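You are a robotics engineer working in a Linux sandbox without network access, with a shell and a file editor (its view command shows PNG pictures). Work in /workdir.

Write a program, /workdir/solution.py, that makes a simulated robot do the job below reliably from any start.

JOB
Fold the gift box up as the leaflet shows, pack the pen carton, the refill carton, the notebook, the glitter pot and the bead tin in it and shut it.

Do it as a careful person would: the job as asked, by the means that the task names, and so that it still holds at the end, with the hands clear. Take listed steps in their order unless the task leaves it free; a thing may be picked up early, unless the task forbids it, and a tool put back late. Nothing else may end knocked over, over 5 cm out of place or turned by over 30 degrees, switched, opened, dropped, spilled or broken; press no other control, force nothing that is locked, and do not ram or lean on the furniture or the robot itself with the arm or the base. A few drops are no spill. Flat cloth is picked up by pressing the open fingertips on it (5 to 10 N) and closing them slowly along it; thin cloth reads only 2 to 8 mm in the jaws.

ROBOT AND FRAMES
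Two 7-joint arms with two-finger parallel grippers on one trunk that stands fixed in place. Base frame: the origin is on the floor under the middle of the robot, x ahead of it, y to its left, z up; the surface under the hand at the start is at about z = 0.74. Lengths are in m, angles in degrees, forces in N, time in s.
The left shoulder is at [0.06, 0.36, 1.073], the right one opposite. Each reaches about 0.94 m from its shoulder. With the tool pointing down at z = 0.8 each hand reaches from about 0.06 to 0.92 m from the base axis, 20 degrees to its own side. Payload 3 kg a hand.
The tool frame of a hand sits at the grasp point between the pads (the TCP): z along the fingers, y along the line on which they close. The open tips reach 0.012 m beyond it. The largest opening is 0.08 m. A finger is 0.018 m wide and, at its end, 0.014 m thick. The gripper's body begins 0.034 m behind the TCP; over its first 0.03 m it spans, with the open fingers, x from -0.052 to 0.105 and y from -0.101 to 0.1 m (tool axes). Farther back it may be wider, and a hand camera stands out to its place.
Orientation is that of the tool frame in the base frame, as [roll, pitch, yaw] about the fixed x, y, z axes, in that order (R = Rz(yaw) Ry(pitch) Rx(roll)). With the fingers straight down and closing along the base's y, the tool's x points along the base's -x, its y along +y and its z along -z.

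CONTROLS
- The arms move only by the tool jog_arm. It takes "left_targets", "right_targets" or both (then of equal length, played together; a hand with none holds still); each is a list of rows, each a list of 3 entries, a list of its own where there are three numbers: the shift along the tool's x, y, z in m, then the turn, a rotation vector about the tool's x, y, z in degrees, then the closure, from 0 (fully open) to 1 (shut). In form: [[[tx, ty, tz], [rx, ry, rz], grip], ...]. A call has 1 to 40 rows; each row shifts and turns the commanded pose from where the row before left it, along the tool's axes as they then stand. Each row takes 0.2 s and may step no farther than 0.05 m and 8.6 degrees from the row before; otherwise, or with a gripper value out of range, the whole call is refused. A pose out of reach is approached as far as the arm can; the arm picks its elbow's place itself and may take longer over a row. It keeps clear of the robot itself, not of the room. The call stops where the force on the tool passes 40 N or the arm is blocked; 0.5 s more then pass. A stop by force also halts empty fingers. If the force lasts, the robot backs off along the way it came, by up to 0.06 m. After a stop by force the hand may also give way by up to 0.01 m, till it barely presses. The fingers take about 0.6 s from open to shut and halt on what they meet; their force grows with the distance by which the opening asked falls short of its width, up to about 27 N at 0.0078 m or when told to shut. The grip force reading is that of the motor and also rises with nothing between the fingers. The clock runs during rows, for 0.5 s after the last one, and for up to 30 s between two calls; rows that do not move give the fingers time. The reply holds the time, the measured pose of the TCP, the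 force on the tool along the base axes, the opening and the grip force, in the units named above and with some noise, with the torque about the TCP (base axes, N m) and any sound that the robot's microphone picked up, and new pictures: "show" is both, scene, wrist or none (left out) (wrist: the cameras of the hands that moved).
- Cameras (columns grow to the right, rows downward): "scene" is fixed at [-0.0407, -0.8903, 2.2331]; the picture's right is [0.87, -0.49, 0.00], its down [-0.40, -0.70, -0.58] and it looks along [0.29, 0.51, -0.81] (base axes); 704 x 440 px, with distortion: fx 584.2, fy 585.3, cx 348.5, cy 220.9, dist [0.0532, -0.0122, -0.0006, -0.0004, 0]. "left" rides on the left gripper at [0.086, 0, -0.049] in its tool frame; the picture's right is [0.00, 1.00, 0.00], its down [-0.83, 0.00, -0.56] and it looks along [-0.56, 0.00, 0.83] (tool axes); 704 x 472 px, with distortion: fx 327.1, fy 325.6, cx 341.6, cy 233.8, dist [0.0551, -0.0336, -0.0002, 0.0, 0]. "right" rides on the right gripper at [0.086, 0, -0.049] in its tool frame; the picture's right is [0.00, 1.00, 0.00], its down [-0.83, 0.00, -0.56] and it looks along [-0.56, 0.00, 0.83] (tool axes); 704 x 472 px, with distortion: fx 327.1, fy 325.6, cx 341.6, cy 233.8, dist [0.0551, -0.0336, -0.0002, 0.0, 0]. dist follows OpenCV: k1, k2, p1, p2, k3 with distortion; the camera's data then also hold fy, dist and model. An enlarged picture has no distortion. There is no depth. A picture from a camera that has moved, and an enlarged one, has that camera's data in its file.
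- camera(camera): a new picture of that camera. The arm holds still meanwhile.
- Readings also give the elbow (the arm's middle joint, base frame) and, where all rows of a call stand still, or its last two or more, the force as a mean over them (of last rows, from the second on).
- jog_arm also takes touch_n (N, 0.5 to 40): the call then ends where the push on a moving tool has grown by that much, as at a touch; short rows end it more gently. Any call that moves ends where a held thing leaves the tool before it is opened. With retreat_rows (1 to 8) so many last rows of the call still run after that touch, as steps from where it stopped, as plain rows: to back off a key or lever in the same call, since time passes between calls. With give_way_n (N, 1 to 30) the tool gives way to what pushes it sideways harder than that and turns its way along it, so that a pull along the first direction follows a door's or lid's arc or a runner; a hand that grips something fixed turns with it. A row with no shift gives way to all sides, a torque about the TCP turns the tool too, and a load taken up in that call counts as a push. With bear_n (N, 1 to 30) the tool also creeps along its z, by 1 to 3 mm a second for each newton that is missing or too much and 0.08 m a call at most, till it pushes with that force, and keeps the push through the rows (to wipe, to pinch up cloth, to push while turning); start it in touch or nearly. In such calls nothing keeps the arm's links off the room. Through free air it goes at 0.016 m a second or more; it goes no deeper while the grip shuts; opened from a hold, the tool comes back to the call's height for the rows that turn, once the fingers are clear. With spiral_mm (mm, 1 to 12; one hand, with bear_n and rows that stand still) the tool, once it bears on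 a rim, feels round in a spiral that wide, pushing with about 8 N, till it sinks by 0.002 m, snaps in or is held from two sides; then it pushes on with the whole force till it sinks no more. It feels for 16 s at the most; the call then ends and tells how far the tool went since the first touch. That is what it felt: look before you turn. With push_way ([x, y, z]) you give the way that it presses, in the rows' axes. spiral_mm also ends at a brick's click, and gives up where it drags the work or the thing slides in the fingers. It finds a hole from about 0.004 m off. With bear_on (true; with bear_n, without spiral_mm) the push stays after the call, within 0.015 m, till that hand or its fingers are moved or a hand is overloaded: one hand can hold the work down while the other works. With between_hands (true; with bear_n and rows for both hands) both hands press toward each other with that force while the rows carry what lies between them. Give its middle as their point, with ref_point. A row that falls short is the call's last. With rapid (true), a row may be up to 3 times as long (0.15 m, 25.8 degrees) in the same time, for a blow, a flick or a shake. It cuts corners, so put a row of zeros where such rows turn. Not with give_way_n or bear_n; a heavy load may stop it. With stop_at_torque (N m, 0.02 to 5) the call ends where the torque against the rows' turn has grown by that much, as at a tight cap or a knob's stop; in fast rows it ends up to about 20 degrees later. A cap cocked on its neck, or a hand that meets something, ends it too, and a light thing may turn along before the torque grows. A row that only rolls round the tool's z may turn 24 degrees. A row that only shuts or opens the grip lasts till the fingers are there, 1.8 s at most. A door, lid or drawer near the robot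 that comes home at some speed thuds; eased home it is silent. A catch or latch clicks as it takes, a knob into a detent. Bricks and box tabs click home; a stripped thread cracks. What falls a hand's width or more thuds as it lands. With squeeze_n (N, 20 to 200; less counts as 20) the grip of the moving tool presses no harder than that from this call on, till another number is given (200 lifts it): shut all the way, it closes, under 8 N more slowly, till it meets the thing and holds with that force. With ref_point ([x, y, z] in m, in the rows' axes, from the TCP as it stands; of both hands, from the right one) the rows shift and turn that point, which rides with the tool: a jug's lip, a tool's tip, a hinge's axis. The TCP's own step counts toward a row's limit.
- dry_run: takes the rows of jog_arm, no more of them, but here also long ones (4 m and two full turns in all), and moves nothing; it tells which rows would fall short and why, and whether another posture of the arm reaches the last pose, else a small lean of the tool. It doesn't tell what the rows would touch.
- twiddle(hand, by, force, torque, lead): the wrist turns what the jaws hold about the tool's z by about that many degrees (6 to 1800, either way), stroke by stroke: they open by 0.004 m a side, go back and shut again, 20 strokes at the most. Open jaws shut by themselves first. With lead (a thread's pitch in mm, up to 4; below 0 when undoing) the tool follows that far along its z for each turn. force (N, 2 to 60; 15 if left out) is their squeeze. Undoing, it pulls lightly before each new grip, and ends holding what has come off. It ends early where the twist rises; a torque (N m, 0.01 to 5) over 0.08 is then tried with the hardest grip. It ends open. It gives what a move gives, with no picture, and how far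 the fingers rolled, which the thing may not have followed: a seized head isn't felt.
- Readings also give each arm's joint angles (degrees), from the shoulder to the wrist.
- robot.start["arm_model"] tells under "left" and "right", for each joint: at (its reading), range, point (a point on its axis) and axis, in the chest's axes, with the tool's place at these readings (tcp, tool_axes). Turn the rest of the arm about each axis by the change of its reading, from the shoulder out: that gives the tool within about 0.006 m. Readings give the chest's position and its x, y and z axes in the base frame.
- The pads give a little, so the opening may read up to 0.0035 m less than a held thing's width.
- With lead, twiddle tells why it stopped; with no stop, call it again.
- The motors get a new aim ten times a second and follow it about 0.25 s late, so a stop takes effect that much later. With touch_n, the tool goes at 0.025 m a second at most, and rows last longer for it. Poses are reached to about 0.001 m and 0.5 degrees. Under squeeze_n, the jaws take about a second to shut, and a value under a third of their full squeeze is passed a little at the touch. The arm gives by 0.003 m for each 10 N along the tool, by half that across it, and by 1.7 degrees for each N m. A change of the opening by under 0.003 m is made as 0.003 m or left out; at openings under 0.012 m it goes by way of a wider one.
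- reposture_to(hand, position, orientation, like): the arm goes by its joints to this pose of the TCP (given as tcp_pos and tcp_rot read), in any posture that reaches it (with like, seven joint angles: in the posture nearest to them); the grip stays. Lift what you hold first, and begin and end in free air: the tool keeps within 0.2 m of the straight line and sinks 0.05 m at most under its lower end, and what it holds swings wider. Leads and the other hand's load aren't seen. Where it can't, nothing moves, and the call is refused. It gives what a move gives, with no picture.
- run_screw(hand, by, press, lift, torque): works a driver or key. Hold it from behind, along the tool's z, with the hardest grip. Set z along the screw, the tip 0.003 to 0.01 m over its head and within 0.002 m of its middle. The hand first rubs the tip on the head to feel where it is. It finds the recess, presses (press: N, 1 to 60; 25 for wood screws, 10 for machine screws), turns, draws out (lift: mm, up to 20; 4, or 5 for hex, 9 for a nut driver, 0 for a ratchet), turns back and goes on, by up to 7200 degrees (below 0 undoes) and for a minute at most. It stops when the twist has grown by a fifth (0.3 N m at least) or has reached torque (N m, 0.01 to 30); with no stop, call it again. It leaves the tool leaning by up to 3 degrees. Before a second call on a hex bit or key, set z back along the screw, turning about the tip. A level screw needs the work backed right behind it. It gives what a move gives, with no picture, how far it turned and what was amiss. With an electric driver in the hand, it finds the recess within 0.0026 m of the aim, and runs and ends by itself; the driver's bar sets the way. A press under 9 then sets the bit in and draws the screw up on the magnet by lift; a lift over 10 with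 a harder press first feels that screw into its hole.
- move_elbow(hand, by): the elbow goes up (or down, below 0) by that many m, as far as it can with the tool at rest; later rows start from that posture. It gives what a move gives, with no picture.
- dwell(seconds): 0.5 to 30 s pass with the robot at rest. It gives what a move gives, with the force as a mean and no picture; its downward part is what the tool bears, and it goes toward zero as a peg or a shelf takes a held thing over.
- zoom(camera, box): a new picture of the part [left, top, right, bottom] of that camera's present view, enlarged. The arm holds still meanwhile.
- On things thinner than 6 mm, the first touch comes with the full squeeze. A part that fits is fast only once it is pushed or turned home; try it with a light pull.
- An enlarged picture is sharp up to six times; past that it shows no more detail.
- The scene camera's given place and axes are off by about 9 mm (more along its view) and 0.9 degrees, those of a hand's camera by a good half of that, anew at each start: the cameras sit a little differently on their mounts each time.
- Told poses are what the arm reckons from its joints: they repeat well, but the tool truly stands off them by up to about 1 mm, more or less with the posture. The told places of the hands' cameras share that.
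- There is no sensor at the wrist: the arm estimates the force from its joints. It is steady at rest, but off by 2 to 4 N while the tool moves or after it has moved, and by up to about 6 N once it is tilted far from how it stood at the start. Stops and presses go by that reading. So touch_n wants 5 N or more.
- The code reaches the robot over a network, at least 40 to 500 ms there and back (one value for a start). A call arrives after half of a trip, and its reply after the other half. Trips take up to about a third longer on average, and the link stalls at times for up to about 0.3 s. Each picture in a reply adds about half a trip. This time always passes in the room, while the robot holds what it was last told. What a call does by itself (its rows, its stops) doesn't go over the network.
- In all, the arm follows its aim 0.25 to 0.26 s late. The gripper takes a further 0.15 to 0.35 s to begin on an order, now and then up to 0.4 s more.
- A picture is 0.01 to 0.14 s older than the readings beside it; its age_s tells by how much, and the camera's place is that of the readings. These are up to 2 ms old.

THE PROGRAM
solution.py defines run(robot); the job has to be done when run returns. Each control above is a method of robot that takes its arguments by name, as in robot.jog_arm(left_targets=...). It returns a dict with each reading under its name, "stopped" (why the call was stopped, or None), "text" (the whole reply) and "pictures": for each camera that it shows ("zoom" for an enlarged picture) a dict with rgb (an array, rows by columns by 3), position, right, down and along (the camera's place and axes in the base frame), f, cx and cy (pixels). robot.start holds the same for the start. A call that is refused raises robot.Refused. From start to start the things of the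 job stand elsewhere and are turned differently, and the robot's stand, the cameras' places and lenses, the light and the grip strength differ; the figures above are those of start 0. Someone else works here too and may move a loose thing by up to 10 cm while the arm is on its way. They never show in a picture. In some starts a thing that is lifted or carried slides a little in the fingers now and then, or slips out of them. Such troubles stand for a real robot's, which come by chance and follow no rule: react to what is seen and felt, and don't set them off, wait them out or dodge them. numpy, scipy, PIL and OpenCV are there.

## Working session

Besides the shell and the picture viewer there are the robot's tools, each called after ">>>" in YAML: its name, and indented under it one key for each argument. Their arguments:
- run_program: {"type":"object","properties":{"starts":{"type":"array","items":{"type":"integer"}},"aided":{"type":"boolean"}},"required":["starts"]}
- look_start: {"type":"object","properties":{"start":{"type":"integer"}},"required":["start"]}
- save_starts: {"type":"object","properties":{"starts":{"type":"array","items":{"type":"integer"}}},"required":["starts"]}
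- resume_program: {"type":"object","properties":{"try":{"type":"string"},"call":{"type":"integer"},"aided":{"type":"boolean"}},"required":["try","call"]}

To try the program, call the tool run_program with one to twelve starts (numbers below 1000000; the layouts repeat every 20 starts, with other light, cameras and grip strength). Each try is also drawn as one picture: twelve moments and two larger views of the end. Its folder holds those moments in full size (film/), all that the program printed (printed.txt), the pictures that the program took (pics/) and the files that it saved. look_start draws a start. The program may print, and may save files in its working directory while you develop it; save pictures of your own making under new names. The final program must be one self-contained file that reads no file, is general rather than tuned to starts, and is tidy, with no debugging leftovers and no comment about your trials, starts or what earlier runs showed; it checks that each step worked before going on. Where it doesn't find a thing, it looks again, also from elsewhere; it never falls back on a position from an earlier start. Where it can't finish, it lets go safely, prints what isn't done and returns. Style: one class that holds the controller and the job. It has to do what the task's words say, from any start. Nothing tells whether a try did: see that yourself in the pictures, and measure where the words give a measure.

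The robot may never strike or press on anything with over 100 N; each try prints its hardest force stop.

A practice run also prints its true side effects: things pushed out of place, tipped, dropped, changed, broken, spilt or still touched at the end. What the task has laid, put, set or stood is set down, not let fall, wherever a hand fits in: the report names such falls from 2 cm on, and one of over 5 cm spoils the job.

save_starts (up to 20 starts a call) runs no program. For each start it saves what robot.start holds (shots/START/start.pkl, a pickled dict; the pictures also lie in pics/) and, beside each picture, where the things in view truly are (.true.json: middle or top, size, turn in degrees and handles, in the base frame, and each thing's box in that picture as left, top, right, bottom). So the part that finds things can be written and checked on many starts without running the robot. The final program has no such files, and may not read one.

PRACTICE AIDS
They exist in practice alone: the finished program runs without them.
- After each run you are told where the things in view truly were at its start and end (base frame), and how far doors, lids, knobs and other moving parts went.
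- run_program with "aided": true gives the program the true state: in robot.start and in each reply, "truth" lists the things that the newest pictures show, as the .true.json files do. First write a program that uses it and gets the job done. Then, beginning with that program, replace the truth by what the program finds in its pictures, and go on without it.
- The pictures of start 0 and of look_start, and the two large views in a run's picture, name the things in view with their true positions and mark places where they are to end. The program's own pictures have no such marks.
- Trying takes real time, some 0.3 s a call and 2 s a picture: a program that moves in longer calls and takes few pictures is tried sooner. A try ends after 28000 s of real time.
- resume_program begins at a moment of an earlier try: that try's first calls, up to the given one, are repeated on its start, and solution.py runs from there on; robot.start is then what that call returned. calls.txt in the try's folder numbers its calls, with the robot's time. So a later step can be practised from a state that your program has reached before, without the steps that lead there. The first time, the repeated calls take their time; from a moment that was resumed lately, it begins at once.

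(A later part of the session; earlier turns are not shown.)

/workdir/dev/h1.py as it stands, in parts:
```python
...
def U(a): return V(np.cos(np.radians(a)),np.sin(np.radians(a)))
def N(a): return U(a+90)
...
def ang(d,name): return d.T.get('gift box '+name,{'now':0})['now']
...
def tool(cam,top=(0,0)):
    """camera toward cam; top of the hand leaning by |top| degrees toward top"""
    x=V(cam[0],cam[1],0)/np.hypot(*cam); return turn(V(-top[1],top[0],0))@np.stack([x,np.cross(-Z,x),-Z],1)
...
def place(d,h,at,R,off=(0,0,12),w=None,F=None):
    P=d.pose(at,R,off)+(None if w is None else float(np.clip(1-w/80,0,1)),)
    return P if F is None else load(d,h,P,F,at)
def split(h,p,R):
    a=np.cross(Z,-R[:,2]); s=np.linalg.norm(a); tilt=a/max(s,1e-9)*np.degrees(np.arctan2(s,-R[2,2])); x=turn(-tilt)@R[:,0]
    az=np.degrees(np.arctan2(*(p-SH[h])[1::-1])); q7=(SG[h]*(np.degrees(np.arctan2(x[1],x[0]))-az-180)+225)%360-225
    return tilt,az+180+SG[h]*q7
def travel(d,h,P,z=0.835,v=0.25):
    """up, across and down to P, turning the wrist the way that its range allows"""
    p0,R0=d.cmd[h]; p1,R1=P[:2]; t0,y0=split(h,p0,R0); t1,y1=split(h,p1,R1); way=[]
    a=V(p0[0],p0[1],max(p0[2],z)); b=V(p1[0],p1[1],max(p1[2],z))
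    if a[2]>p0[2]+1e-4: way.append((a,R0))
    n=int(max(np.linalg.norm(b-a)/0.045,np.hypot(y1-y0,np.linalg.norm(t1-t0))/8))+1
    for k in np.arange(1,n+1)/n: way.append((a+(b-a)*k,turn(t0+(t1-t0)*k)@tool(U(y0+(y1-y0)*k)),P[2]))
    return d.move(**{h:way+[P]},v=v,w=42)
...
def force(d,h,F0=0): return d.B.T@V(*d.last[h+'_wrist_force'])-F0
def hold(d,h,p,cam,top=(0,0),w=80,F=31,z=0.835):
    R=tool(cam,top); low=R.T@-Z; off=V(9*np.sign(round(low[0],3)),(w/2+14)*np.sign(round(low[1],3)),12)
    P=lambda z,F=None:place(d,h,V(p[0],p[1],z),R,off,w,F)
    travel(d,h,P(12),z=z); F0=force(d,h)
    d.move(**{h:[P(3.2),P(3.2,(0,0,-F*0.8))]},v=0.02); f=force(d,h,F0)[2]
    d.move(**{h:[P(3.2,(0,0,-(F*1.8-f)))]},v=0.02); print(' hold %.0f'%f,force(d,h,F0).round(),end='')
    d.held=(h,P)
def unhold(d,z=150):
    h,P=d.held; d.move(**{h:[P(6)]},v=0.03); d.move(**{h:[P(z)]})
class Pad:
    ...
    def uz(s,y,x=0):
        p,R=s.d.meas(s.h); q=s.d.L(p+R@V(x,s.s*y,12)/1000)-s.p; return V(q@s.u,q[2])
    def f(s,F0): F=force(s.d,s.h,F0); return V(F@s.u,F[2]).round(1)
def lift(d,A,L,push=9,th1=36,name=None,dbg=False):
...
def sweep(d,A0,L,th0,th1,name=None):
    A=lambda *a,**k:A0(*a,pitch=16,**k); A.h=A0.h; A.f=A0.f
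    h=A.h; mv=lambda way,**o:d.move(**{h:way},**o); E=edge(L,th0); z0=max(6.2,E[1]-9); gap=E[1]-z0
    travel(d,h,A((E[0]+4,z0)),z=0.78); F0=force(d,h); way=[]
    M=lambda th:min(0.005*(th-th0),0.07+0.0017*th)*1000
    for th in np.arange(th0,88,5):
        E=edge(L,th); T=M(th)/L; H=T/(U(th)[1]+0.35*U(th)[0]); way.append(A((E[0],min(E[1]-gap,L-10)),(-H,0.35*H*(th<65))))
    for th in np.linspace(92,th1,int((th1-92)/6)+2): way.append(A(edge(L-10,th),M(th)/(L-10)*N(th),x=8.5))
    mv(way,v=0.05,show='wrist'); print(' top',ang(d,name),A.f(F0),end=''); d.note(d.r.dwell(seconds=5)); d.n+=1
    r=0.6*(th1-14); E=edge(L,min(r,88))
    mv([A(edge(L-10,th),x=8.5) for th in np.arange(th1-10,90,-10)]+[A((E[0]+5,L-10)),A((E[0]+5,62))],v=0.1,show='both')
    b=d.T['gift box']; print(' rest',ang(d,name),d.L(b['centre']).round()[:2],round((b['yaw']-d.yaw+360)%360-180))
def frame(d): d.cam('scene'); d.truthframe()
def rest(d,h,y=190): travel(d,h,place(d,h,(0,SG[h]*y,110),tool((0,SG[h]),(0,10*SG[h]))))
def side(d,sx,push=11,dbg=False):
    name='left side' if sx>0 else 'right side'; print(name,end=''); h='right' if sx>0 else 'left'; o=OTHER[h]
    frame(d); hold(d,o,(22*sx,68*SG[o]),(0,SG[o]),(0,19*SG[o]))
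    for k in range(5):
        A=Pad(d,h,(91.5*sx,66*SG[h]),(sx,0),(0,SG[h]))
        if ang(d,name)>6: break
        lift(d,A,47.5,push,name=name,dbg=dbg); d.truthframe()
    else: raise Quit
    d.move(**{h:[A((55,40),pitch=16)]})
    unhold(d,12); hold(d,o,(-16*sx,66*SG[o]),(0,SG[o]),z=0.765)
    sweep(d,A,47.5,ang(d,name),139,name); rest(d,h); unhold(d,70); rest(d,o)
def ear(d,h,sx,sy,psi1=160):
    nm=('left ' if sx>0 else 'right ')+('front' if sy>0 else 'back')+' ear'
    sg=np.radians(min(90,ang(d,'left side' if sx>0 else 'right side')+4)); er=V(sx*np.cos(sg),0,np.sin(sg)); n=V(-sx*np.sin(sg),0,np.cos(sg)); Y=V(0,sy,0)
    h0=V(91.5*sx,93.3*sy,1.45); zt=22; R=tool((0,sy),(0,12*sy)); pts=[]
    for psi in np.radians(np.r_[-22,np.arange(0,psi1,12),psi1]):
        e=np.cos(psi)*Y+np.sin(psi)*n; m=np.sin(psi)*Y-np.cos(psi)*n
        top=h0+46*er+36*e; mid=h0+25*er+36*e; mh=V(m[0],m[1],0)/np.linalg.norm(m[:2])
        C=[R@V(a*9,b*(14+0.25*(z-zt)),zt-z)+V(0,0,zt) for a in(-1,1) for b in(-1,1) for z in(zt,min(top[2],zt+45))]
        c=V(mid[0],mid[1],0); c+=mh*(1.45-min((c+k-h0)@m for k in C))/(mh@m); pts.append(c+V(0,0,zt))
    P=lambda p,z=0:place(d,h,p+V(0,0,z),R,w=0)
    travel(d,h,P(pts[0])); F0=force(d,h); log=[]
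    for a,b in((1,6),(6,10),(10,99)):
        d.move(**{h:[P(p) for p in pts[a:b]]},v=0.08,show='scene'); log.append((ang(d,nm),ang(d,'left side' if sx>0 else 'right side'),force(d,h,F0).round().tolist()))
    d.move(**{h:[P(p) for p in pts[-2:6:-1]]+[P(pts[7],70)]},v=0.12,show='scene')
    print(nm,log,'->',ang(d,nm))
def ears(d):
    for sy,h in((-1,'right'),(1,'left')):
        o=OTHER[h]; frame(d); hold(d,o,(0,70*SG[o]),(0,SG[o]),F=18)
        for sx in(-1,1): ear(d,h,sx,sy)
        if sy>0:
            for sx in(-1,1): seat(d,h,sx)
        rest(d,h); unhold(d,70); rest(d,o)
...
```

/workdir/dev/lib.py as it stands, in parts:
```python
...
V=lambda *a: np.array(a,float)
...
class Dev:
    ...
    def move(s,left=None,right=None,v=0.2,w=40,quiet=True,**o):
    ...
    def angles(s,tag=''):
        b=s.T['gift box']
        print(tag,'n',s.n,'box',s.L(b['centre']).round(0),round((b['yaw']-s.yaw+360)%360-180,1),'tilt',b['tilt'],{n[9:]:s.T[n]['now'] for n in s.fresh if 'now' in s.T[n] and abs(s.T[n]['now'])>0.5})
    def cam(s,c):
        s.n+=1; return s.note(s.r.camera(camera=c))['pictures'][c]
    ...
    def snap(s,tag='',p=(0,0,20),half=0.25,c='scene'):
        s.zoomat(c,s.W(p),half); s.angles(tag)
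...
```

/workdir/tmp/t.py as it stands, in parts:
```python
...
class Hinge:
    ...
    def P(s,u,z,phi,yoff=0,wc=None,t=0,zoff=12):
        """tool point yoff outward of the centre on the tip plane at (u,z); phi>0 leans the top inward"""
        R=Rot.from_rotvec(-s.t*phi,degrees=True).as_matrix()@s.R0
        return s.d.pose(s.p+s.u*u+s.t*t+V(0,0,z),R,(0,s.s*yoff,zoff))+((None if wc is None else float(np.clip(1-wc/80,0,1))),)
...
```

```bash
cd /workdir; cat > dev/h2.py <<'EOF'
FW=('front wall','wall top','inner wall','right side','left side','right front ear','left front ear')
def fw(d): return [ang(d,n) if 'gift box '+n in d.fresh else None for n in FW]
def snd(r): return [l for l in r['text'].split('\n') if not l.startswith(('left_','right_','chest','time_s','truth','pictures')) and ('sound' in l or 'click' in l or 'hear' in l)]
def chain(t1,rho,r):
    """point on the outer face of the inner wall, r from its crease"""
    return V(0,1.45)+48.2*U(t1)+6.5*U(t1+rho*0.6)+r*U(t1+rho)-1.45*N(t1+rho)
def roll(d,h,cam,th0,dbg=True):
    A=Pad(d,h,(0,96.5),(0,1),cam); w=48; F0=0
    C=lambda uz,F=None:A(uz,F,w=w,y=-(w/2+14))
    def mv(way,tag,**o):
        r=d.move(**{h:way},show='wrist' if dbg else 'none',**o)
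        print(' |',tag,fw(d),A.uz(0).round(1),A.f(F0),d.last[h+'_width'],snd(r))
        if r['stopped']: raise Quit
    E=chain(th0,0,45.3); travel(d,h,C((E[0]+9,E[1]-12)),z=0.80); F0=force(d,h)
    mv([C(chain(t,(t-th0)/5,45.3)+V(3,-12)) for t in np.arange(th0,56,6)]+[C(chain(*q),(-2,0)) for q in((62,14,32),(70,14,31),(78,14,30),(85,14,30),(93,24,31))],'b',v=0.08)
    mv([C(chain(*q),(-2,-2)) for q in((94,40,35),(94,54,40),(94,66,44))],'c',v=0.06)
    mv([C(chain(*q),(0,-4)) for q in((90,76,45),(86,86,45),(85,95,45))],'d',v=0.04)
    B=lambda u,z,w,F=None:A((u,z),F,w=w,y=-w/2)
    mv([B(-30,50,w,(0,-6)),B(-29,44,w,(0,-6))],'e',v=0.04)
    w=36; mv([B(-29,43,48,(0,-6))[:2]+(1-w/80,),B(-29,42,42,(0,-6))[:2]+(1-w/80,),B(-29,41,w,(0,-6)),B(-28,32,w,(0,-5))],'f',v=0.04)
    M=lambda u,z,w,F=None:A((u,z),F,w=w,y=0)
    mv([M(-8,26,28),M(-6,16,22)],'g',v=0.04)
    mv([M(-3.25,14,16)]*3,'h')
    mv([M(-3.25,14,4)]*4,'i')
    mv([M(-3.25,14,30)]*3,'j')
    mv([M(-3.25,70,30)],'k')
EOF
cat dev/h1.py dev/h2.py - <<'EOF' | sh dev/mk.sh
def main(robot):
    d=Dev(robot,(0.527,-0.113,-19)); 
    roll(d,'left',(-1,0),19.5)
    rest(d,'left'); d.move(right=[place(d,'right',(0,-74,70),tool((0,-1)))],v=0.05); rest(d,'right'); d.cam('left'); d.angles()
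EOF
```

```text
(no output)
```

>>> resume_program:
  try: "054_start8"
  call: 116
  aided: true

```text
start 8: the program ran to its end; ended at 225 s after 6 calls; force stops 1, the hardest at 46 N; side effects: gift box is still touched; gift box inner is still touched; picture: runs/057_start8/film.png
truly, at the start (base frame, m): gift box middle [0.529, -0.111, 0.741], turned 164.0 degrees; pen carton middle [0.477, 0.421, 0.768], turned -24.0 degrees; gift box inside top [0.529, -0.113, 0.743], turned 164.0 degrees; refill carton middle [0.446, 0.372, 0.766], turned -22.0 degrees; notebook middle [0.376, 0.3, 0.766], turned -18.0 degrees; glitter pot middle [0.472, 0.288, 0.767], turned -22.0 degrees; bead tin middle [0.443, 0.219, 0.767], turned -22.0 degrees; order board middle [0.437, 0.324, 0.749], turned -22.0 degrees; gift box front wall middle [0.563, 0.005, 0.741], turned to -0.0 degrees (shut 90.0, open 0.0); gift box wall top middle [0.571, 0.031, 0.741], turned to -0.0 degrees (shut 90.0, open 0.0); gift box inner wall middle [0.579, 0.057, 0.741], turned to 0.0 degrees (shut 90.0, open 0.0); gift box left front ear middle [0.675, -0.026, 0.741], turned to -0.0 degrees (shut 90.0, open 0.0); gift box right front ear middle [0.453, 0.039, 0.741], turned to -0.0 degrees (shut 90.0, open 0.0); gift box leaflet middle [0.829, -0.057, 0.873], turned -102.0 degrees; gift box left side middle [0.64, -0.144, 0.741], turned to 0.0 degrees (shut 90.0, open 0.0); gift box right side middle [0.418, -0.078, 0.741], turned to 0.0 degrees (shut 90.0, open 0.0)
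truly, at the end (base frame, m): gift box middle [0.528, -0.115, 0.741], turned 161.0 degrees; gift box inside top [0.527, -0.117, 0.743], turned 161.0 degrees; refill carton middle [0.446, 0.372, 0.766], turned -22.0 degrees; notebook middle [0.376, 0.3, 0.766], turned -18.0 degrees; glitter pot middle [0.472, 0.288, 0.767], turned -22.0 degrees; bead tin middle [0.443, 0.219, 0.767], turned -22.0 degrees; gift box wall top middle [0.556, -0.031, 0.791], turned to 64.7 degrees (shut 90.0, open 0.0); gift box inner wall middle [0.548, -0.056, 0.794], turned to 14.1 degrees (shut 90.0, open 0.0); gift box front wall middle [0.558, -0.026, 0.766], turned to 95.2 degrees (shut 90.0, open 0.0); gift box back wall middle [0.489, -0.229, 0.742], turned to 0.1 degrees (shut 90.0, open 0.0); gift box right back ear middle [0.43, -0.186, 0.77], turned to 79.1 degrees (shut 90.0, open 0.0); gift box left back ear middle [0.562, -0.23, 0.77], turned to 79.6 degrees (shut 90.0, open 0.0); gift box right front ear middle [0.482, -0.021, 0.769], turned to 131.3 degrees (shut 90.0, open 0.0); gift box right side middle [0.437, -0.084, 0.765], turned to 80.3 degrees (shut 90.0, open 0.0); gift box left side middle [0.618, -0.146, 0.765], turned to 80.0 degrees (shut 90.0, open 0.0); gift box lid middle [0.451, -0.339, 0.742], turned to -0.1 degrees (shut 90.0, open 0.0)
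truly, parts that move: gift box front wall turns from 90 (shut) to 0 (open) degrees: -0 at the start, -0 to 102.7 on the way, 95.2 at the end; gift box wall top turns from 90 (shut) to 0 (open) degrees: -0 at the start, -0 to 64.7 on the way, 64.7 at the end; gift box inner wall turns from 90 (shut) to 0 (open) degrees: 0 at the start, 0 to 17.7 on the way, 14.1 at the end; gift box left front ear turns from 90 (shut) to 0 (open) degrees: -0 at the start, -0 to 143.7 on the way, 140.6 at the end; gift box right front ear turns from 90 (shut) to 0 (open) degrees: -0 at the start, -0 to 148 on the way, 131.3 at the end; gift box left side turns from 90 (shut) to 0 (open) degrees: 0 at the start, 0 to 80.8 on the way, 80 at the end; gift box right side turns from 90 (shut) to 0 (open) degrees: 0 at the start, 0 to 80.6 on the way, 80.3 at the end; gift box back wall turns from 90 (shut) to 0 (open) degrees: 0.3 at the start, 0.1 to 0.3 on the way, 0.1 at the end
 | b [93.8, 12.2, 9.5, 78.5, 78.7, 109.0, None] [21.1 83.4] [ 7.6 -1.8] 0.047 []
 | c [102.7, 40.5, 12.1, 72.1, 70.9, 148.0, 143.7] [-10.1  69.3] [ 6.2 -1.4] 0.047 []
 | d [100.9, 51.6, 15.0, 72.2, 71.8, 137.2, 137.5] [-11.7  59.3] [-0.9 13.7] 0.0487 []
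 | e [100.7, 52.9, 17.7, 74.0, 73.7, 140.3, 140.6] [-11.8  56.1] [-4.3 29.1] 0.0496 []
  call 6 stopped in row 5 (left hand):  at 46 N 
 | f [95.2, 64.7, 14.1, 80.3, 80.0, 131.3, None] [-15.8  55.4] [3.9 6.5] 0.0351 []
```

```bash
cd /workdir; grep -n "" runs/054_start8/calls.txt | sed -n 18,36p | tr '\n' ';'; python - <<'EOF'
s=open('/workdir/dev/h1.py').read()
s=s.replace("ang(d,name),139,name)","ang(d,name),149,name)")
s=s.replace("M=lambda th:min(0.005*(th-th0),0.07+0.0017*th)*1000","M=lambda th:(min(0.012*(th-th0),0.19)+0.05*max(0,th-134))*1000")
s=s.replace("np.linspace(92,th1,int((th1-92)/6)+2)","np.r_[np.arange(92,134,7),np.linspace(134,th1,6)]")
s=s.replace("print(' top',ang(d,name),A.f(F0),end='')","print(' top',ang(d,name),A.f(F0),[ang(d,name[:-4]+e+' ear') for e in('front','back')],end='')")
s=s.replace("np.r_[-22,np.arange(0,psi1,12),psi1]","np.r_[-48,np.arange(-36,psi1,12),psi1]").replace("((1,6),(6,10),(10,99))","((1,9),(9,13),(13,99))").replace("pts[-2:6:-1]]+[P(pts[7],70)]","pts[-2:9:-1]]+[P(pts[10],70)]")
open('/workdir/dev/h1.py','w').write(s)
s=open('/workdir/dev/h2.py').read()
s=s.replace("(85,14,30),(93,24,31))","(85,14,30),(89,24,32))").replace("((94,40,35),(94,54,40),(94,66,44))","((89,40,34),(89,54,37),(89,66,40))").replace("((90,76,45),(86,86,45),(85,95,45))","((88,76,42),(87,86,43),(86,95,44))")
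open('/workdir/dev/h2.py','w').write(s)
EOF
cat dev/h1.py dev/h2.py - <<'EOF' | sh dev/mk.sh
def main(robot):
    d=Dev(robot); frame(d); rest(d,'right'); rest(d,'left')
    for sx in(-1,1): side(d,sx)
    d.snap('sides'); ears(d); d.snap('ears')
    frame(d); hold(d,'right',(0,-74),(0,-1))
    for k in range(4):
        A=Pad(d,'left',(0,96.5),(0,1),(-1,0))
        lift(d,A,100,11,th1=57,name='front wall'); d.cam('left'); print(fw(d))
        if ang(d,'front wall')>6: break
    else: return
    print('n',d.n)
    roll(d,'left',(-1,0),19.5)
    rest(d,'left'); unhold(d,70); rest(d,'right'); d.cam('left'); d.angles()
EOF
```

```text
18:18 33.1 s jog_arm;19:19 34.5 s jog_arm;20:20 37.2 s jog_arm;21:21 39.4 s jog_arm;22:22 40.5 s jog_arm;23:23 41.8 s jog_arm;24:24 42.6 s jog_arm;25:25 44.2 s jog_arm;26:26 46.1 s jog_arm;27:27 47.0 s jog_arm;28:28 48.0 s jog_arm;29:29 53.7 s jog_arm;30:30 59.4 s dwell;31:31 61.6 s jog_arm;32:32 63.6 s jog_arm;33:33 65.0 s jog_arm;34:34 66.2 s jog_arm;35:35 67.9 s jog_arm;36:36 68.0 s camera;
```

>>> run_program:
  starts: [8]
  aided: true

```text
start 8: the program ran to its end; ended at 270 s after 140 calls; force stops 2, the hardest at 40 N; side effects: gift box is still touched; gift box left side is still touched; picture: runs/058_start8/film.png
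truly, at the start (base frame, m): gift box middle [0.529, -0.111, 0.741], turned 164.0 degrees; pen carton middle [0.477, 0.421, 0.768], turned -24.0 degrees; gift box inside top [0.529, -0.113, 0.743], turned 164.0 degrees; refill carton middle [0.446, 0.372, 0.766], turned -22.0 degrees; notebook middle [0.376, 0.3, 0.766], turned -18.0 degrees; glitter pot middle [0.472, 0.288, 0.767], turned -22.0 degrees; bead tin middle [0.443, 0.219, 0.767], turned -22.0 degrees; order board middle [0.437, 0.324, 0.749], turned -22.0 degrees; gift box front wall middle [0.563, 0.005, 0.741], turned to -0.0 degrees (shut 90.0, open 0.0); gift box wall top middle [0.571, 0.031, 0.741], turned to -0.0 degrees (shut 90.0, open 0.0); gift box inner wall middle [0.579, 0.057, 0.741], turned to 0.0 degrees (shut 90.0, open 0.0); gift box left front ear middle [0.675, -0.026, 0.741], turned to -0.0 degrees (shut 90.0, open 0.0); gift box right front ear middle [0.453, 0.039, 0.741], turned to -0.0 degrees (shut 90.0, open 0.0); gift box leaflet middle [0.829, -0.057, 0.873], turned -102.0 degrees; gift box left side middle [0.64, -0.144, 0.741], turned to 0.0 degrees (shut 90.0, open 0.0); gift box right side middle [0.418, -0.078, 0.741], turned to 0.0 degrees (shut 90.0, open 0.0)
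truly, at the end (base frame, m): gift box middle [0.486, -0.15, 0.741], turned 174.0 degrees; gift box inside top [0.485, -0.151, 0.743], turned 174.0 degrees; bead tin middle [0.443, 0.219, 0.767], turned -22.0 degrees; gift box back wall middle [0.474, -0.27, 0.742], turned to 0.4 degrees (shut 90.0, open 0.0); gift box inner wall middle [0.503, 0.025, 0.742], turned to 0.2 degrees (shut 90.0, open 0.0); gift box wall top middle [0.5, -0.002, 0.742], turned to -0.8 degrees (shut 90.0, open 0.0); gift box front wall middle [0.497, -0.029, 0.742], turned to 0.4 degrees (shut 90.0, open 0.0); gift box left back ear middle [0.543, -0.262, 0.765], turned to 62.1 degrees (shut 90.0, open 0.0); gift box right back ear middle [0.407, -0.242, 0.769], turned to 76.8 degrees (shut 90.0, open 0.0); gift box right front ear middle [0.429, -0.045, 0.769], turned to 79.6 degrees (shut 90.0, open 0.0); gift box left front ear middle [0.588, -0.037, 0.766], turned to 2.3 degrees (shut 90.0, open 0.0); gift box left side middle [0.577, -0.158, 0.766], turned to 89.6 degrees (shut 90.0, open 0.0); gift box right side middle [0.391, -0.14, 0.765], turned to 81.9 degrees (shut 90.0, open 0.0); gift box lid middle [0.462, -0.385, 0.742], turned to -0.4 degrees (shut 90.0, open 0.0); gift box left lid wing middle [0.567, -0.398, 0.742], turned to 0.0 degrees (shut 90.0, open 0.0); gift box right lid wing middle [0.357, -0.378, 0.742], turned to 0.0 degrees (shut 90.0, open 0.0)
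truly, parts that move: gift box front wall turns from 90 (shut) to 0 (open) degrees: -0 at the start, -0 to 1.9 on the way, 0.4 at the end; gift box wall top turns from 90 (shut) to 0 (open) degrees: -0 at the start, -0.9 to 1.4 on the way, -0.8 at the end; gift box inner wall turns from 90 (shut) to 0 (open) degrees: 0 at the start, -0.7 to 2.3 on the way, 0.2 at the end; gift box left front ear turns from 90 (shut) to 0 (open) degrees: -0 at the start, -75.4 to 19 on the way, 2.3 at the end; gift box right front ear turns from 90 (shut) to 0 (open) degrees: -0 at the start, -63.2 to 154.2 on the way, 79.6 at the end; gift box left side turns from 90 (shut) to 0 (open) degrees: 0 at the start, 0 to 159.9 on the way, 89.6 at the end; gift box right side turns from 90 (shut) to 0 (open) degrees: 0 at the start, 0 to 156.1 on the way, 81.9 at the end; gift box lid turns from 90 (shut) to 0 (open) degrees: 0 at the start, -0.4 to 0 on the way, -0.4 at the end
right side hold 25 [ 2.  2. 33.] z0 0.8 z 0.9 u -0.7 f 4.0 rest 0.3 [ 1. -1.] [  8.  32.  32. 133.  -5.  13. -71.]
 z0 1.0 z 0.8 u -0.0 f 6.0 rest 12.2 [ 1. -1.] [  1.  35.  37. 132. -19.  15. -62.]
 hold 24 [ 2.  0. 30.] top 147.1 [12.5 14.8] [-26.9, -26.9] rest 90.3 [0. 0.] -1
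left side hold 28 [-0. -1. 30.] z0 0.9 z 1.1 u 0.2 f 7.5 rest 11.6 [-1.  1.] [ 24.  30.  -8. 124.  46.  24. -92.]
 hold 25 [ 3. -1. 30.] top 148.0 [15.  23.5] [-28.4, -28.3] rest 92.6 [-2. -1.] 0
sides n 61 box [-2. -1.  1.] 0.0 tilt 0 {'left back ear': -40.9, 'right front ear': -32.5, 'right back ear': -32.5, 'left front ear': -40.9}
 hold 14 [ 3.  2. 17.]right back ear [(46.3, 91.8, [-1.0, -2.0, 1.0]), (94.8, 91.8, [-1.0, -2.0, -1.0]), (150.0, 84.1, [-0.0, -3.0, 1.0])] -> 77.5
left back ear [(40.5, 93.2, [5.0, -0.0, 2.0]), (95.7, 91.8, [1.0, -1.0, -1.0]), (154.5, 85.0, [-2.0, -1.0, -0.0])] -> 79.5
 hold 15 [-1. -1. 18.]right front ear [(42.7, 92.1, [-2.0, 1.0, 0.0]), (95.1, 91.3, [-1.0, 1.0, -1.0]), (154.2, 82.5, [-1.0, -0.0, 1.0])] -> 80.2
  call 89 stopped in row 7 (left hand):  at 40 N 
left front ear [(18.6, 92.4, [1.0, -3.0, -1.0]), (19.0, 92.4, [1.0, -2.0, -2.0]), (4.7, 91.6, [0.0, 1.0, -3.0])] -> 4.8
right side 81.9 81.9 [-0.2  1.6] 81.9
  call 97 stopped in row 6 (left hand):  at 40 N 
left side 90.9 92.1 [ 0.7 -0.1] 90.5
ears n 104 box [-27. -47.   2.] 13.0 tilt 0 {'right back ear': 76.9, 'left back ear': 62.0, 'left front ear': 2.2}
 hold 6 [ 2.  1. 29.] z0 1.0 z 0.9 u 0.6 f 9.7 rest 0.6 [ 0. -1.] [ 55.  30. -16. 132.  -9.   5.  49.]
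[0.6, -0.2, -0.7, 81.9, 89.7, 79.6, 2.2]
 z0 1.0 z 1.1 u 0.1 f 7.2 rest 0.7 [ 0. -1.] [ 60.  30. -19. 132.   4.   5.  39.]
[0.7, -0.7, -0.2, 81.9, 89.7, 79.6, 2.2]
 z0 0.8 z 1.0 u -0.6 f 4.2 rest 0.5 [ 0. -1.] [ 64.  31. -22. 132.  14.   6.  31.]
[0.5, -0.9, 0.0, 81.9, 89.6, 79.6, 2.3]
 z0 0.9 z 0.9 u -0.6 f 6.1 rest 0.4 [ 0. -2.] [ 68.  32. -24. 131.  24.   6.  23.]
[0.4, -0.8, 0.2, 81.9, 89.6, 79.6, 2.3]
```

```bash
cd /workdir; sed -n 80,100p runs/058_start8/calls.txt | tr '\n' ';'; ls runs/058_start8/pics | grep png | tr '\n' ' '; grep -n "def ear" -A22 dev/h1.py | head -5
```

```text
80 151.8 s camera;81 154.3 s jog_arm;82 155.9 s jog_arm;83 156.8 s jog_arm;84 158.8 s jog_arm;85 161.1 s jog_arm;86 162.6 s jog_arm;87 164.6 s jog_arm;88 167.5 s jog_arm;89 169.6 s jog_arm;90 172.5 s jog_arm;91 174.0 s jog_arm;92 175.9 s jog_arm;93 178.9 s jog_arm;94 180.9 s jog_arm;95 182.1 s jog_arm;96 183.9 s jog_arm;97 186.0 s jog_arm;98 187.3 s jog_arm;99 189.1 s jog_arm;100 191.0 s jog_arm;000_left.png 000_right.png 000_scene.png 001_scene.png 005_scene.png 017_scene.png 026_scene.png 035_left.png 039_left.png 039_scene.png 045_scene.png 057_scene.png 066_right.png 070_right.png 070_scene.png 076_zoom.png 077_scene.png 083_scene.png 084_scene.png 085_scene.png 086_scene.png 088_scene.png 089_scene.png 090_scene.png 091_scene.png 096_scene.png 101_scene.png 102_scene.png 103_scene.png 104_scene.png 106_scene.png 107_scene.png 108_scene.png 109_scene.png 111_left.png 112_left.png 114_left.png 115_left.png 121_zoom.png 122_scene.png 133_scene.png 134_left.png 142_scene.png 143_left.png 151_scene.png 152_left.png 160_scene.png 161_left.png 102:def ear(d,h,sx,sy,psi1=160):
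103-    nm=('left ' if sx>0 else 'right ')+('front' if sy>0 else 'back')+' ear'
104-    sg=np.radians(min(90,ang(d,'left side' if sx>0 else 'right side')+4)); er=V(sx*np.cos(sg),0,np.sin(sg)); n=V(-sx*np.sin(sg),0,np.cos(sg)); Y=V(0,sy,0)
105-    h0=V(91.5*sx,93.3*sy,1.45); zt=22; R=tool((0,sy),(0,12*sy)); pts=[]
106-    for psi in np.radians(np.r_[-48,np.arange(-36,psi1,12),psi1]):
```

View /workdir/runs/058_start8/film.png

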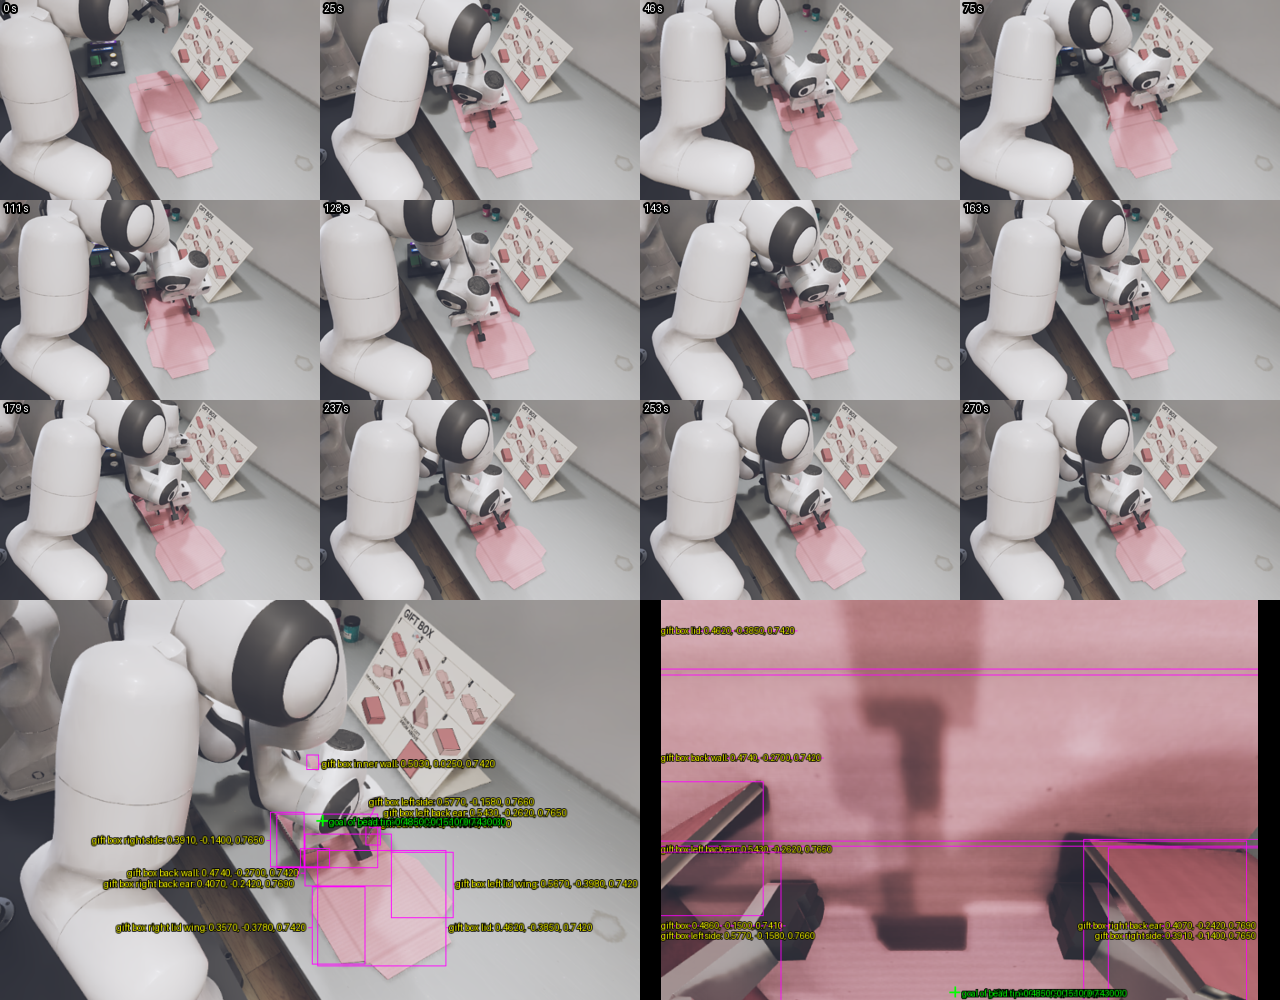

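```bash
cd /workdir; python - <<'EOF'
s=open('/workdir/dev/h1.py').read()
s=s.replace("ang(d,name),149,name)","ang(d,name),148,name)").replace("0.05*max(0,th-134)","0.016*max(0,th-134)")
s=s.replace("zt=22; R=tool((0,sy),(0,12*sy)); pts=[]","zt=18; pts=[]")
s=s.replace("        top=h0+46*er","        R=tool((0,sy),(sx*np.interp(psi,[0.7,1.7],[17,0]),12*sy))\n        top=h0+46*er")
s=s.replace("pts.append(c+V(0,0,zt))","pts.append((c+V(0,0,zt),R))").replace("P=lambda p,z=0:place(d,h,p+V(0,0,z),R,w=0)","P=lambda p,z=0:place(d,h,p[0]+V(0,0,z),p[1],w=0)")
s=s.replace("    travel(d,h,P(pts[0])); F0=force(d,h); log=[]","    travel(d,h,P(pts[0]),z=0.81); F0=force(d,h); log=[]")
s=s.replace("[P(pts[10],70)]","[P(pts[10],50)]")
open('/workdir/dev/h1.py','w').write(s)
EOF
cat dev/h1.py dev/h2.py - <<'EOF' | sh dev/mk.sh
def main(robot):
    d=Dev(robot); frame(d); rest(d,'right'); rest(d,'left')
    for sx in(-1,1): side(d,sx)
    d.snap('sides'); ears(d); d.snap('ears')
    frame(d); hold(d,'right',(0,-74),(0,-1))
    for k in range(4):
        A=Pad(d,'left',(0,96.5),(0,1),(-1,0))
        lift(d,A,100,11,th1=57,name='front wall'); d.cam('left'); print(fw(d))
        if ang(d,'front wall')>6: break
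    else: return
    print('n',d.n)
    roll(d,'left',(-1,0),19.5)
    rest(d,'left'); unhold(d,70); rest(d,'right'); d.cam('left'); d.angles()
EOF
```

```text
(no output)
```

>>> run_program:
  starts: [8]
  aided: true

```text
start 8: the program ran to its end; ended at 170 s after 89 calls; force stops 0; side effects: gift box is still touched; picture: runs/059_start8/film.png
truly, at the start (base frame, m): gift box middle [0.529, -0.111, 0.741], turned 164.0 degrees; pen carton middle [0.477, 0.421, 0.768], turned -24.0 degrees; gift box inside top [0.529, -0.113, 0.743], turned 164.0 degrees; refill carton middle [0.446, 0.372, 0.766], turned -22.0 degrees; notebook middle [0.376, 0.3, 0.766], turned -18.0 degrees; glitter pot middle [0.472, 0.288, 0.767], turned -22.0 degrees; bead tin middle [0.443, 0.219, 0.767], turned -22.0 degrees; order board middle [0.437, 0.324, 0.749], turned -22.0 degrees; gift box front wall middle [0.563, 0.005, 0.741], turned to -0.0 degrees (shut 90.0, open 0.0); gift box wall top middle [0.571, 0.031, 0.741], turned to -0.0 degrees (shut 90.0, open 0.0); gift box inner wall middle [0.579, 0.057, 0.741], turned to 0.0 degrees (shut 90.0, open 0.0); gift box left front ear middle [0.675, -0.026, 0.741], turned to -0.0 degrees (shut 90.0, open 0.0); gift box right front ear middle [0.453, 0.039, 0.741], turned to -0.0 degrees (shut 90.0, open 0.0); gift box leaflet middle [0.829, -0.057, 0.873], turned -102.0 degrees; gift box left side middle [0.64, -0.144, 0.741], turned to 0.0 degrees (shut 90.0, open 0.0); gift box right side middle [0.418, -0.078, 0.741], turned to 0.0 degrees (shut 90.0, open 0.0)
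truly, at the end (base frame, m): gift box middle [0.526, -0.111, 0.741], turned 161.0 degrees; pen carton middle [0.477, 0.421, 0.768], turned -24.0 degrees; gift box inside top [0.526, -0.113, 0.743], turned 161.0 degrees; refill carton middle [0.446, 0.372, 0.766], turned -22.0 degrees; notebook middle [0.376, 0.3, 0.766], turned -18.0 degrees; glitter pot middle [0.472, 0.288, 0.767], turned -22.0 degrees; bead tin middle [0.443, 0.219, 0.767], turned -22.0 degrees; gift box back wall middle [0.488, -0.226, 0.741], turned to 0.1 degrees (shut 90.0, open 0.0); gift box right back ear middle [0.428, -0.183, 0.77], turned to 77.5 degrees (shut 90.0, open 0.0); gift box left back ear middle [0.561, -0.228, 0.77], turned to 77.1 degrees (shut 90.0, open 0.0); gift box left side middle [0.617, -0.142, 0.765], turned to 79.1 degrees (shut 90.0, open 0.0); gift box right side middle [0.435, -0.081, 0.765], turned to 78.8 degrees (shut 90.0, open 0.0); gift box front wall middle [0.565, 0.003, 0.742], turned to 0.0 degrees (shut 90.0, open 0.0); gift box leaflet middle [0.852, -0.065, 0.873], turned -100.0 degrees; gift box wall top middle [0.574, 0.029, 0.742], turned to -0.0 degrees (shut 90.0, open 0.0); gift box lid middle [0.451, -0.335, 0.742], turned to -0.1 degrees (shut 90.0, open 0.0)
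truly, parts that move: gift box front wall turns from 90 (shut) to 0 (open) degrees: -0 at the start, -0 to -0 on the way, 0 at the end; gift box wall top turns from 90 (shut) to 0 (open) degrees: -0 at the start, -0 to -0 on the way, -0 at the end; gift box inner wall turns from 90 (shut) to 0 (open) degrees: 0 at the start, 0 to 0 on the way, -0 at the end; gift box left front ear turns from 90 (shut) to 0 (open) degrees: -0 at the start, -27.9 to -0 on the way, -11.3 at the end; gift box right front ear turns from 90 (shut) to 0 (open) degrees: -0 at the start, -27.9 to 157.5 on the way, 81.7 at the end; gift box left side turns from 90 (shut) to 0 (open) degrees: 0 at the start, 0 to 146.2 on the way, 79.1 at the end; gift box right side turns from 90 (shut) to 0 (open) degrees: 0 at the start, 0 to 146.6 on the way, 78.8 at the end; gift box lid turns from 90 (shut) to 0 (open) degrees: 0 at the start, -0.2 to 0 on the way, -0.1 at the end
right side hold 26 [ 4.  3. 31.] z0 0.9 z 0.8 u -0.6 f 4.6 rest 0.1 [ 1. -1.] [  8.  32.  32. 133.  -5.  14. -71.]
 z0 0.9 z 1.1 u 0.4 f 6.6 rest 12.4 [ 1. -1.] [  0.  35.  37. 132. -19.  15. -62.]
 hold 24 [ 2. -0. 31.] top 143.8 [10.7 10.6] [-18.7, -18.7] rest 85.3 [0. 0.] -1
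left side hold 26 [ 2. -1. 30.] z0 0.9 z 1.0 u 0.5 f 7.7 rest 11.5 [-2.  0.] [ 24.  30.  -8. 123.  46.  24. -93.]
 hold 25 [ 3. -4. 30.] top 142.7 [ 8.  15.3] [-15.6, -15.5] rest 85.0 [-1. -0.] -1
sides n 61 box [-1. -0.  1.] -1.0 tilt 0 {'left back ear': -11.3, 'right front ear': -12.1, 'left front ear': -11.3, 'right back ear': -12.1}
 hold 14 [ 1.  3. 17.]right back ear [(47.6, 88.7, [-0.0, -1.0, 0.0]), (95.9, 87.5, [-1.0, -2.0, -1.0]), (148.5, 79.4, [1.0, -1.0, -1.0])] -> 77.5
left back ear [(47.3, 88.1, [2.0, -1.0, 0.0]), (93.7, 85.8, [1.0, -2.0, 0.0]), (150.0, 79.4, [1.0, -2.0, 2.0])] -> 77.1
 hold 17 [-1. -0. 17.]right front ear [(46.3, 87.3, [-3.0, -1.0, -1.0]), (92.9, 86.4, [-1.0, 1.0, 1.0]), (157.5, 80.6, [-2.0, 0.0, 2.0])] -> 81.7
['left hand out of reach, approached as far as the arm can: row 5 (row 5: the arm is stretched; short by 0.004 m and 0.0 degrees)', "left joints allow a turn about the tool's z of: [130.0, -200.0]"] call 89 left off by 0.042 q [22.3, 79.6, 26.2, 29.0, -11.2, 87.1, -76.4]
```

```bash
cd /workdir; python - <<'EOF'
s=open('/workdir/dev/h1.py').read()
a=s.index("def ear(d,h"); b=s.index("def ears(d)")
s=s[:a]+'''def ear(d,h,sx,sy,psi1=160):
    nm=('left ' if sx>0 else 'right ')+('front' if sy>0 else 'back')+' ear'; sd='left side' if sx>0 else 'right side'
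    sg=np.radians(86); er=V(sx*np.cos(sg),0,np.sin(sg)); n=V(-sx*np.sin(sg),0,np.cos(sg)); Y=V(0,sy,0)
    h0=V(91.5*sx,93.3*sy,1.45); zt=15; w=50; pts=[]; R=tool((0,sy),(0,12*sy)); s=np.sign(R[0,1]*sx)
    C=[R@V(a*9,s*(w/2+b),-z)+V(0,0,zt) for a in(-1,1) for b,z in((0,0),(0,16),(14,0),(22,32))]
    for psi in np.radians(np.r_[-36,np.arange(-24,psi1,12),psi1]):
        e=np.cos(psi)*Y+np.sin(psi)*n; m=np.sin(psi)*Y-np.cos(psi)*n
        mid=h0+20*er+38*e; mh=V(m[0],m[1],0)/np.linalg.norm(m[:2])
        c=V(mid[0]-sx*(w/2+7),mid[1],0); c+=mh*(1.45-min((c+k-h0)@m for k in C))/(mh@m); pts.append(c+V(0,0,zt))
    P=lambda p,z=0:place(d,h,p+V(0,0,z),R,w=w)
    travel(d,h,P(pts[0]),z=0.815); F0=force(d,h); log=[]
    for a,b in((1,7),(7,12),(12,99)):
        d.move(**{h:[P(p) for p in pts[a:b]]},v=0.08,show='wrist'); log.append((ang(d,nm),ang(d,sd),force(d,h,F0).round().tolist()))
    d.move(**{h:[P(p) for p in pts[-2:7:-1]]+[P(pts[8],48)]},v=0.12,show='wrist')
    print(nm,log,'->',ang(d,nm))
'''+s[b:]
open('/workdir/dev/h1.py','w').write(s)
EOF
cat dev/h1.py dev/h2.py - <<'EOF' | sh dev/mk.sh
def main(robot):
    d=Dev(robot,(0.526,-0.111,-19)); ears(d); d.snap('ears')
    frame(d); hold(d,'right',(0,-74),(0,-1))
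    for k in range(4):
        A=Pad(d,'left',(0,96.5),(0,1),(-1,0))
        lift(d,A,100,11,th1=57,name='front wall'); d.cam('left'); print(fw(d))
        if ang(d,'front wall')>6: break
    else: return
    print('n',d.n)
    roll(d,'left',(-1,0),19.5)
    rest(d,'left'); unhold(d,70); rest(d,'right'); d.cam('left'); d.angles()
EOF
```

```text
(no output)
```

>>> resume_program:
  try: "059_start8"
  call: 61
  aided: true

```text
start 8: the program ran to its end; ended at 227 s after 62 calls; force stops 1, the hardest at 40 N; side effects: gift box is still touched; gift box inner is still touched; picture: runs/060_start8/film.png
truly, at the start (base frame, m): gift box middle [0.529, -0.111, 0.741], turned 164.0 degrees; pen carton middle [0.477, 0.421, 0.768], turned -24.0 degrees; gift box inside top [0.529, -0.113, 0.743], turned 164.0 degrees; refill carton middle [0.446, 0.372, 0.766], turned -22.0 degrees; notebook middle [0.376, 0.3, 0.766], turned -18.0 degrees; glitter pot middle [0.472, 0.288, 0.767], turned -22.0 degrees; bead tin middle [0.443, 0.219, 0.767], turned -22.0 degrees; order board middle [0.437, 0.324, 0.749], turned -22.0 degrees; gift box front wall middle [0.563, 0.005, 0.741], turned to -0.0 degrees (shut 90.0, open 0.0); gift box wall top middle [0.571, 0.031, 0.741], turned to -0.0 degrees (shut 90.0, open 0.0); gift box inner wall middle [0.579, 0.057, 0.741], turned to 0.0 degrees (shut 90.0, open 0.0); gift box left front ear middle [0.675, -0.026, 0.741], turned to -0.0 degrees (shut 90.0, open 0.0); gift box right front ear middle [0.453, 0.039, 0.741], turned to -0.0 degrees (shut 90.0, open 0.0); gift box leaflet middle [0.829, -0.057, 0.873], turned -102.0 degrees; gift box left side middle [0.64, -0.144, 0.741],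 turned to 0.0 degrees (shut 90.0, open 0.0); gift box right side middle [0.418, -0.078, 0.741], turned to 0.0 degrees (shut 90.0, open 0.0)
truly, at the end (base frame, m): gift box middle [0.526, -0.114, 0.741], turned 161.0 degrees; gift box inside top [0.526, -0.116, 0.743], turned 161.0 degrees; refill carton middle [0.446, 0.372, 0.766], turned -22.0 degrees; glitter pot middle [0.472, 0.288, 0.767], turned -22.0 degrees; bead tin middle [0.443, 0.219, 0.767], turned -22.0 degrees; gift box wall top middle [0.556, -0.028, 0.791], turned to 62.8 degrees (shut 90.0, open 0.0); gift box inner wall middle [0.547, -0.053, 0.794], turned to 20.2 degrees (shut 90.0, open 0.0); gift box front wall middle [0.557, -0.024, 0.766], turned to 92.2 degrees (shut 90.0, open 0.0); gift box back wall middle [0.487, -0.229, 0.742], turned to 0.1 degrees (shut 90.0, open 0.0); gift box right back ear middle [0.43, -0.185, 0.768], turned to 79.5 degrees (shut 90.0, open 0.0); gift box left back ear middle [0.559, -0.229, 0.768], turned to 78.9 degrees (shut 90.0, open 0.0); gift box right front ear middle [0.489, -0.014, 0.769], turned to 111.2 degrees (shut 90.0, open 0.0); gift box right side middle [0.437, -0.084, 0.765], turned to 83.3 degrees (shut 90.0, open 0.0); gift box left side middle [0.615, -0.145, 0.765], turned to 83.3 degrees (shut 90.0, open 0.0); gift box lid middle [0.45, -0.338, 0.742], turned to -0.1 degrees (shut 90.0, open 0.0); gift box right lid wing middle [0.349, -0.307, 0.742], turned to 0.0 degrees (shut 90.0, open 0.0)
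truly, parts that move: gift box front wall turns from 90 (shut) to 0 (open) degrees: -0 at the start, -0 to 94.5 on the way, 92.2 at the end; gift box wall top turns from 90 (shut) to 0 (open) degrees: -0 at the start, -0 to 62.8 on the way, 62.8 at the end; gift box inner wall turns from 90 (shut) to 0 (open) degrees: 0 at the start, 0 to 21.9 on the way, 20.2 at the end; gift box left front ear turns from 90 (shut) to 0 (open) degrees: -0 at the start, -27.9 to 154.4 on the way, 111.3 at the end; gift box right front ear turns from 90 (shut) to 0 (open) degrees: -0 at the start, -27.9 to 154.5 on the way, 111.2 at the end; gift box left side turns from 90 (shut) to 0 (open) degrees: 0 at the start, 0 to 146.2 on the way, 83.3 at the end; gift box right side turns from 90 (shut) to 0 (open) degrees: 0 at the start, 0 to 146.6 on the way, 83.3 at the end; gift box lid turns from 90 (shut) to 0 (open) degrees: 0 at the start, -0.3 to 0 on the way, -0.1 at the end
 hold 14 [ 1.  4. 18.]right back ear [(33.2, 85.0, [0.0, 1.0, -1.0]), (93.5, 85.8, [-1.0, -0.0, -1.0]), (153.9, 77.4, [2.0, 0.0, -0.0])] -> 79.6
left back ear [(34.5, 86.2, [1.0, -1.0, -1.0]), (93.0, 85.0, [0.0, -2.0, 0.0]), (152.1, 77.8, [0.0, -0.0, -0.0])] -> 79.0
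 hold 13 [ 2. -0. 17.]right front ear [(36.7, 86.2, [0.0, 2.0, -0.0]), (95.7, 85.8, [1.0, 1.0, 2.0]), (154.5, 78.3, [0.0, 0.0, -0.0])] -> 79.8
left front ear [(35.0, 86.5, [0.0, 0.0, 0.0]), (96.1, 85.3, [2.0, 1.0, -2.0]), (154.4, 77.2, [-2.0, 2.0, -1.0])] -> 79.8
right side 77.7 91.0 [-1.  -1.6] 85.8
left side 77.2 92.0 [ 1.5 -1. ] 85.4
ears n 44 box [0. 0. 1.] 0.0 tilt 0 {'left front ear': 79.7, 'right front ear': 79.8, 'right back ear': 79.6, 'left back ear': 78.9}
 hold 22 [ 2.  2. 31.] z0 1.0 z 1.2 u 0.5 f 11.8 rest 20.0 [ 0. -1.] [ 35.  33.  -4. 124.  -7.   7.  24.]
[20.0, 1.3, 1.3, 83.8, 83.6, 79.8, 79.8]
n 56
 | b [91.1, 9.8, 7.7, 81.2, 81.0, 94.4, 94.3] [26.2 86. ] [ 2.4 -1.3] 0.0473 []
 | c [94.2, 43.7, 11.3, 80.5, 80.0, 122.1, 120.3] [-0.3 72.7] [7.  0.2] 0.0468 []
 | d [94.5, 60.8, 14.5, 80.2, 80.0, 124.9, 119.7] [-6.8 58.4] [ 6.9 12.2] 0.0468 []
 | e [94.3, 57.7, 21.9, 80.2, 80.8, 123.0, 120.2] [-6.7 55.8] [ 1.8 28.9] 0.0475 []
  call 62 stopped in row 3 (left hand):  at 40 N 
 | f [92.3, 62.7, 20.2, 83.3, 83.3, 111.2, 111.3] [-11.8  55.8] [2.  5.3] 0.036 []
```

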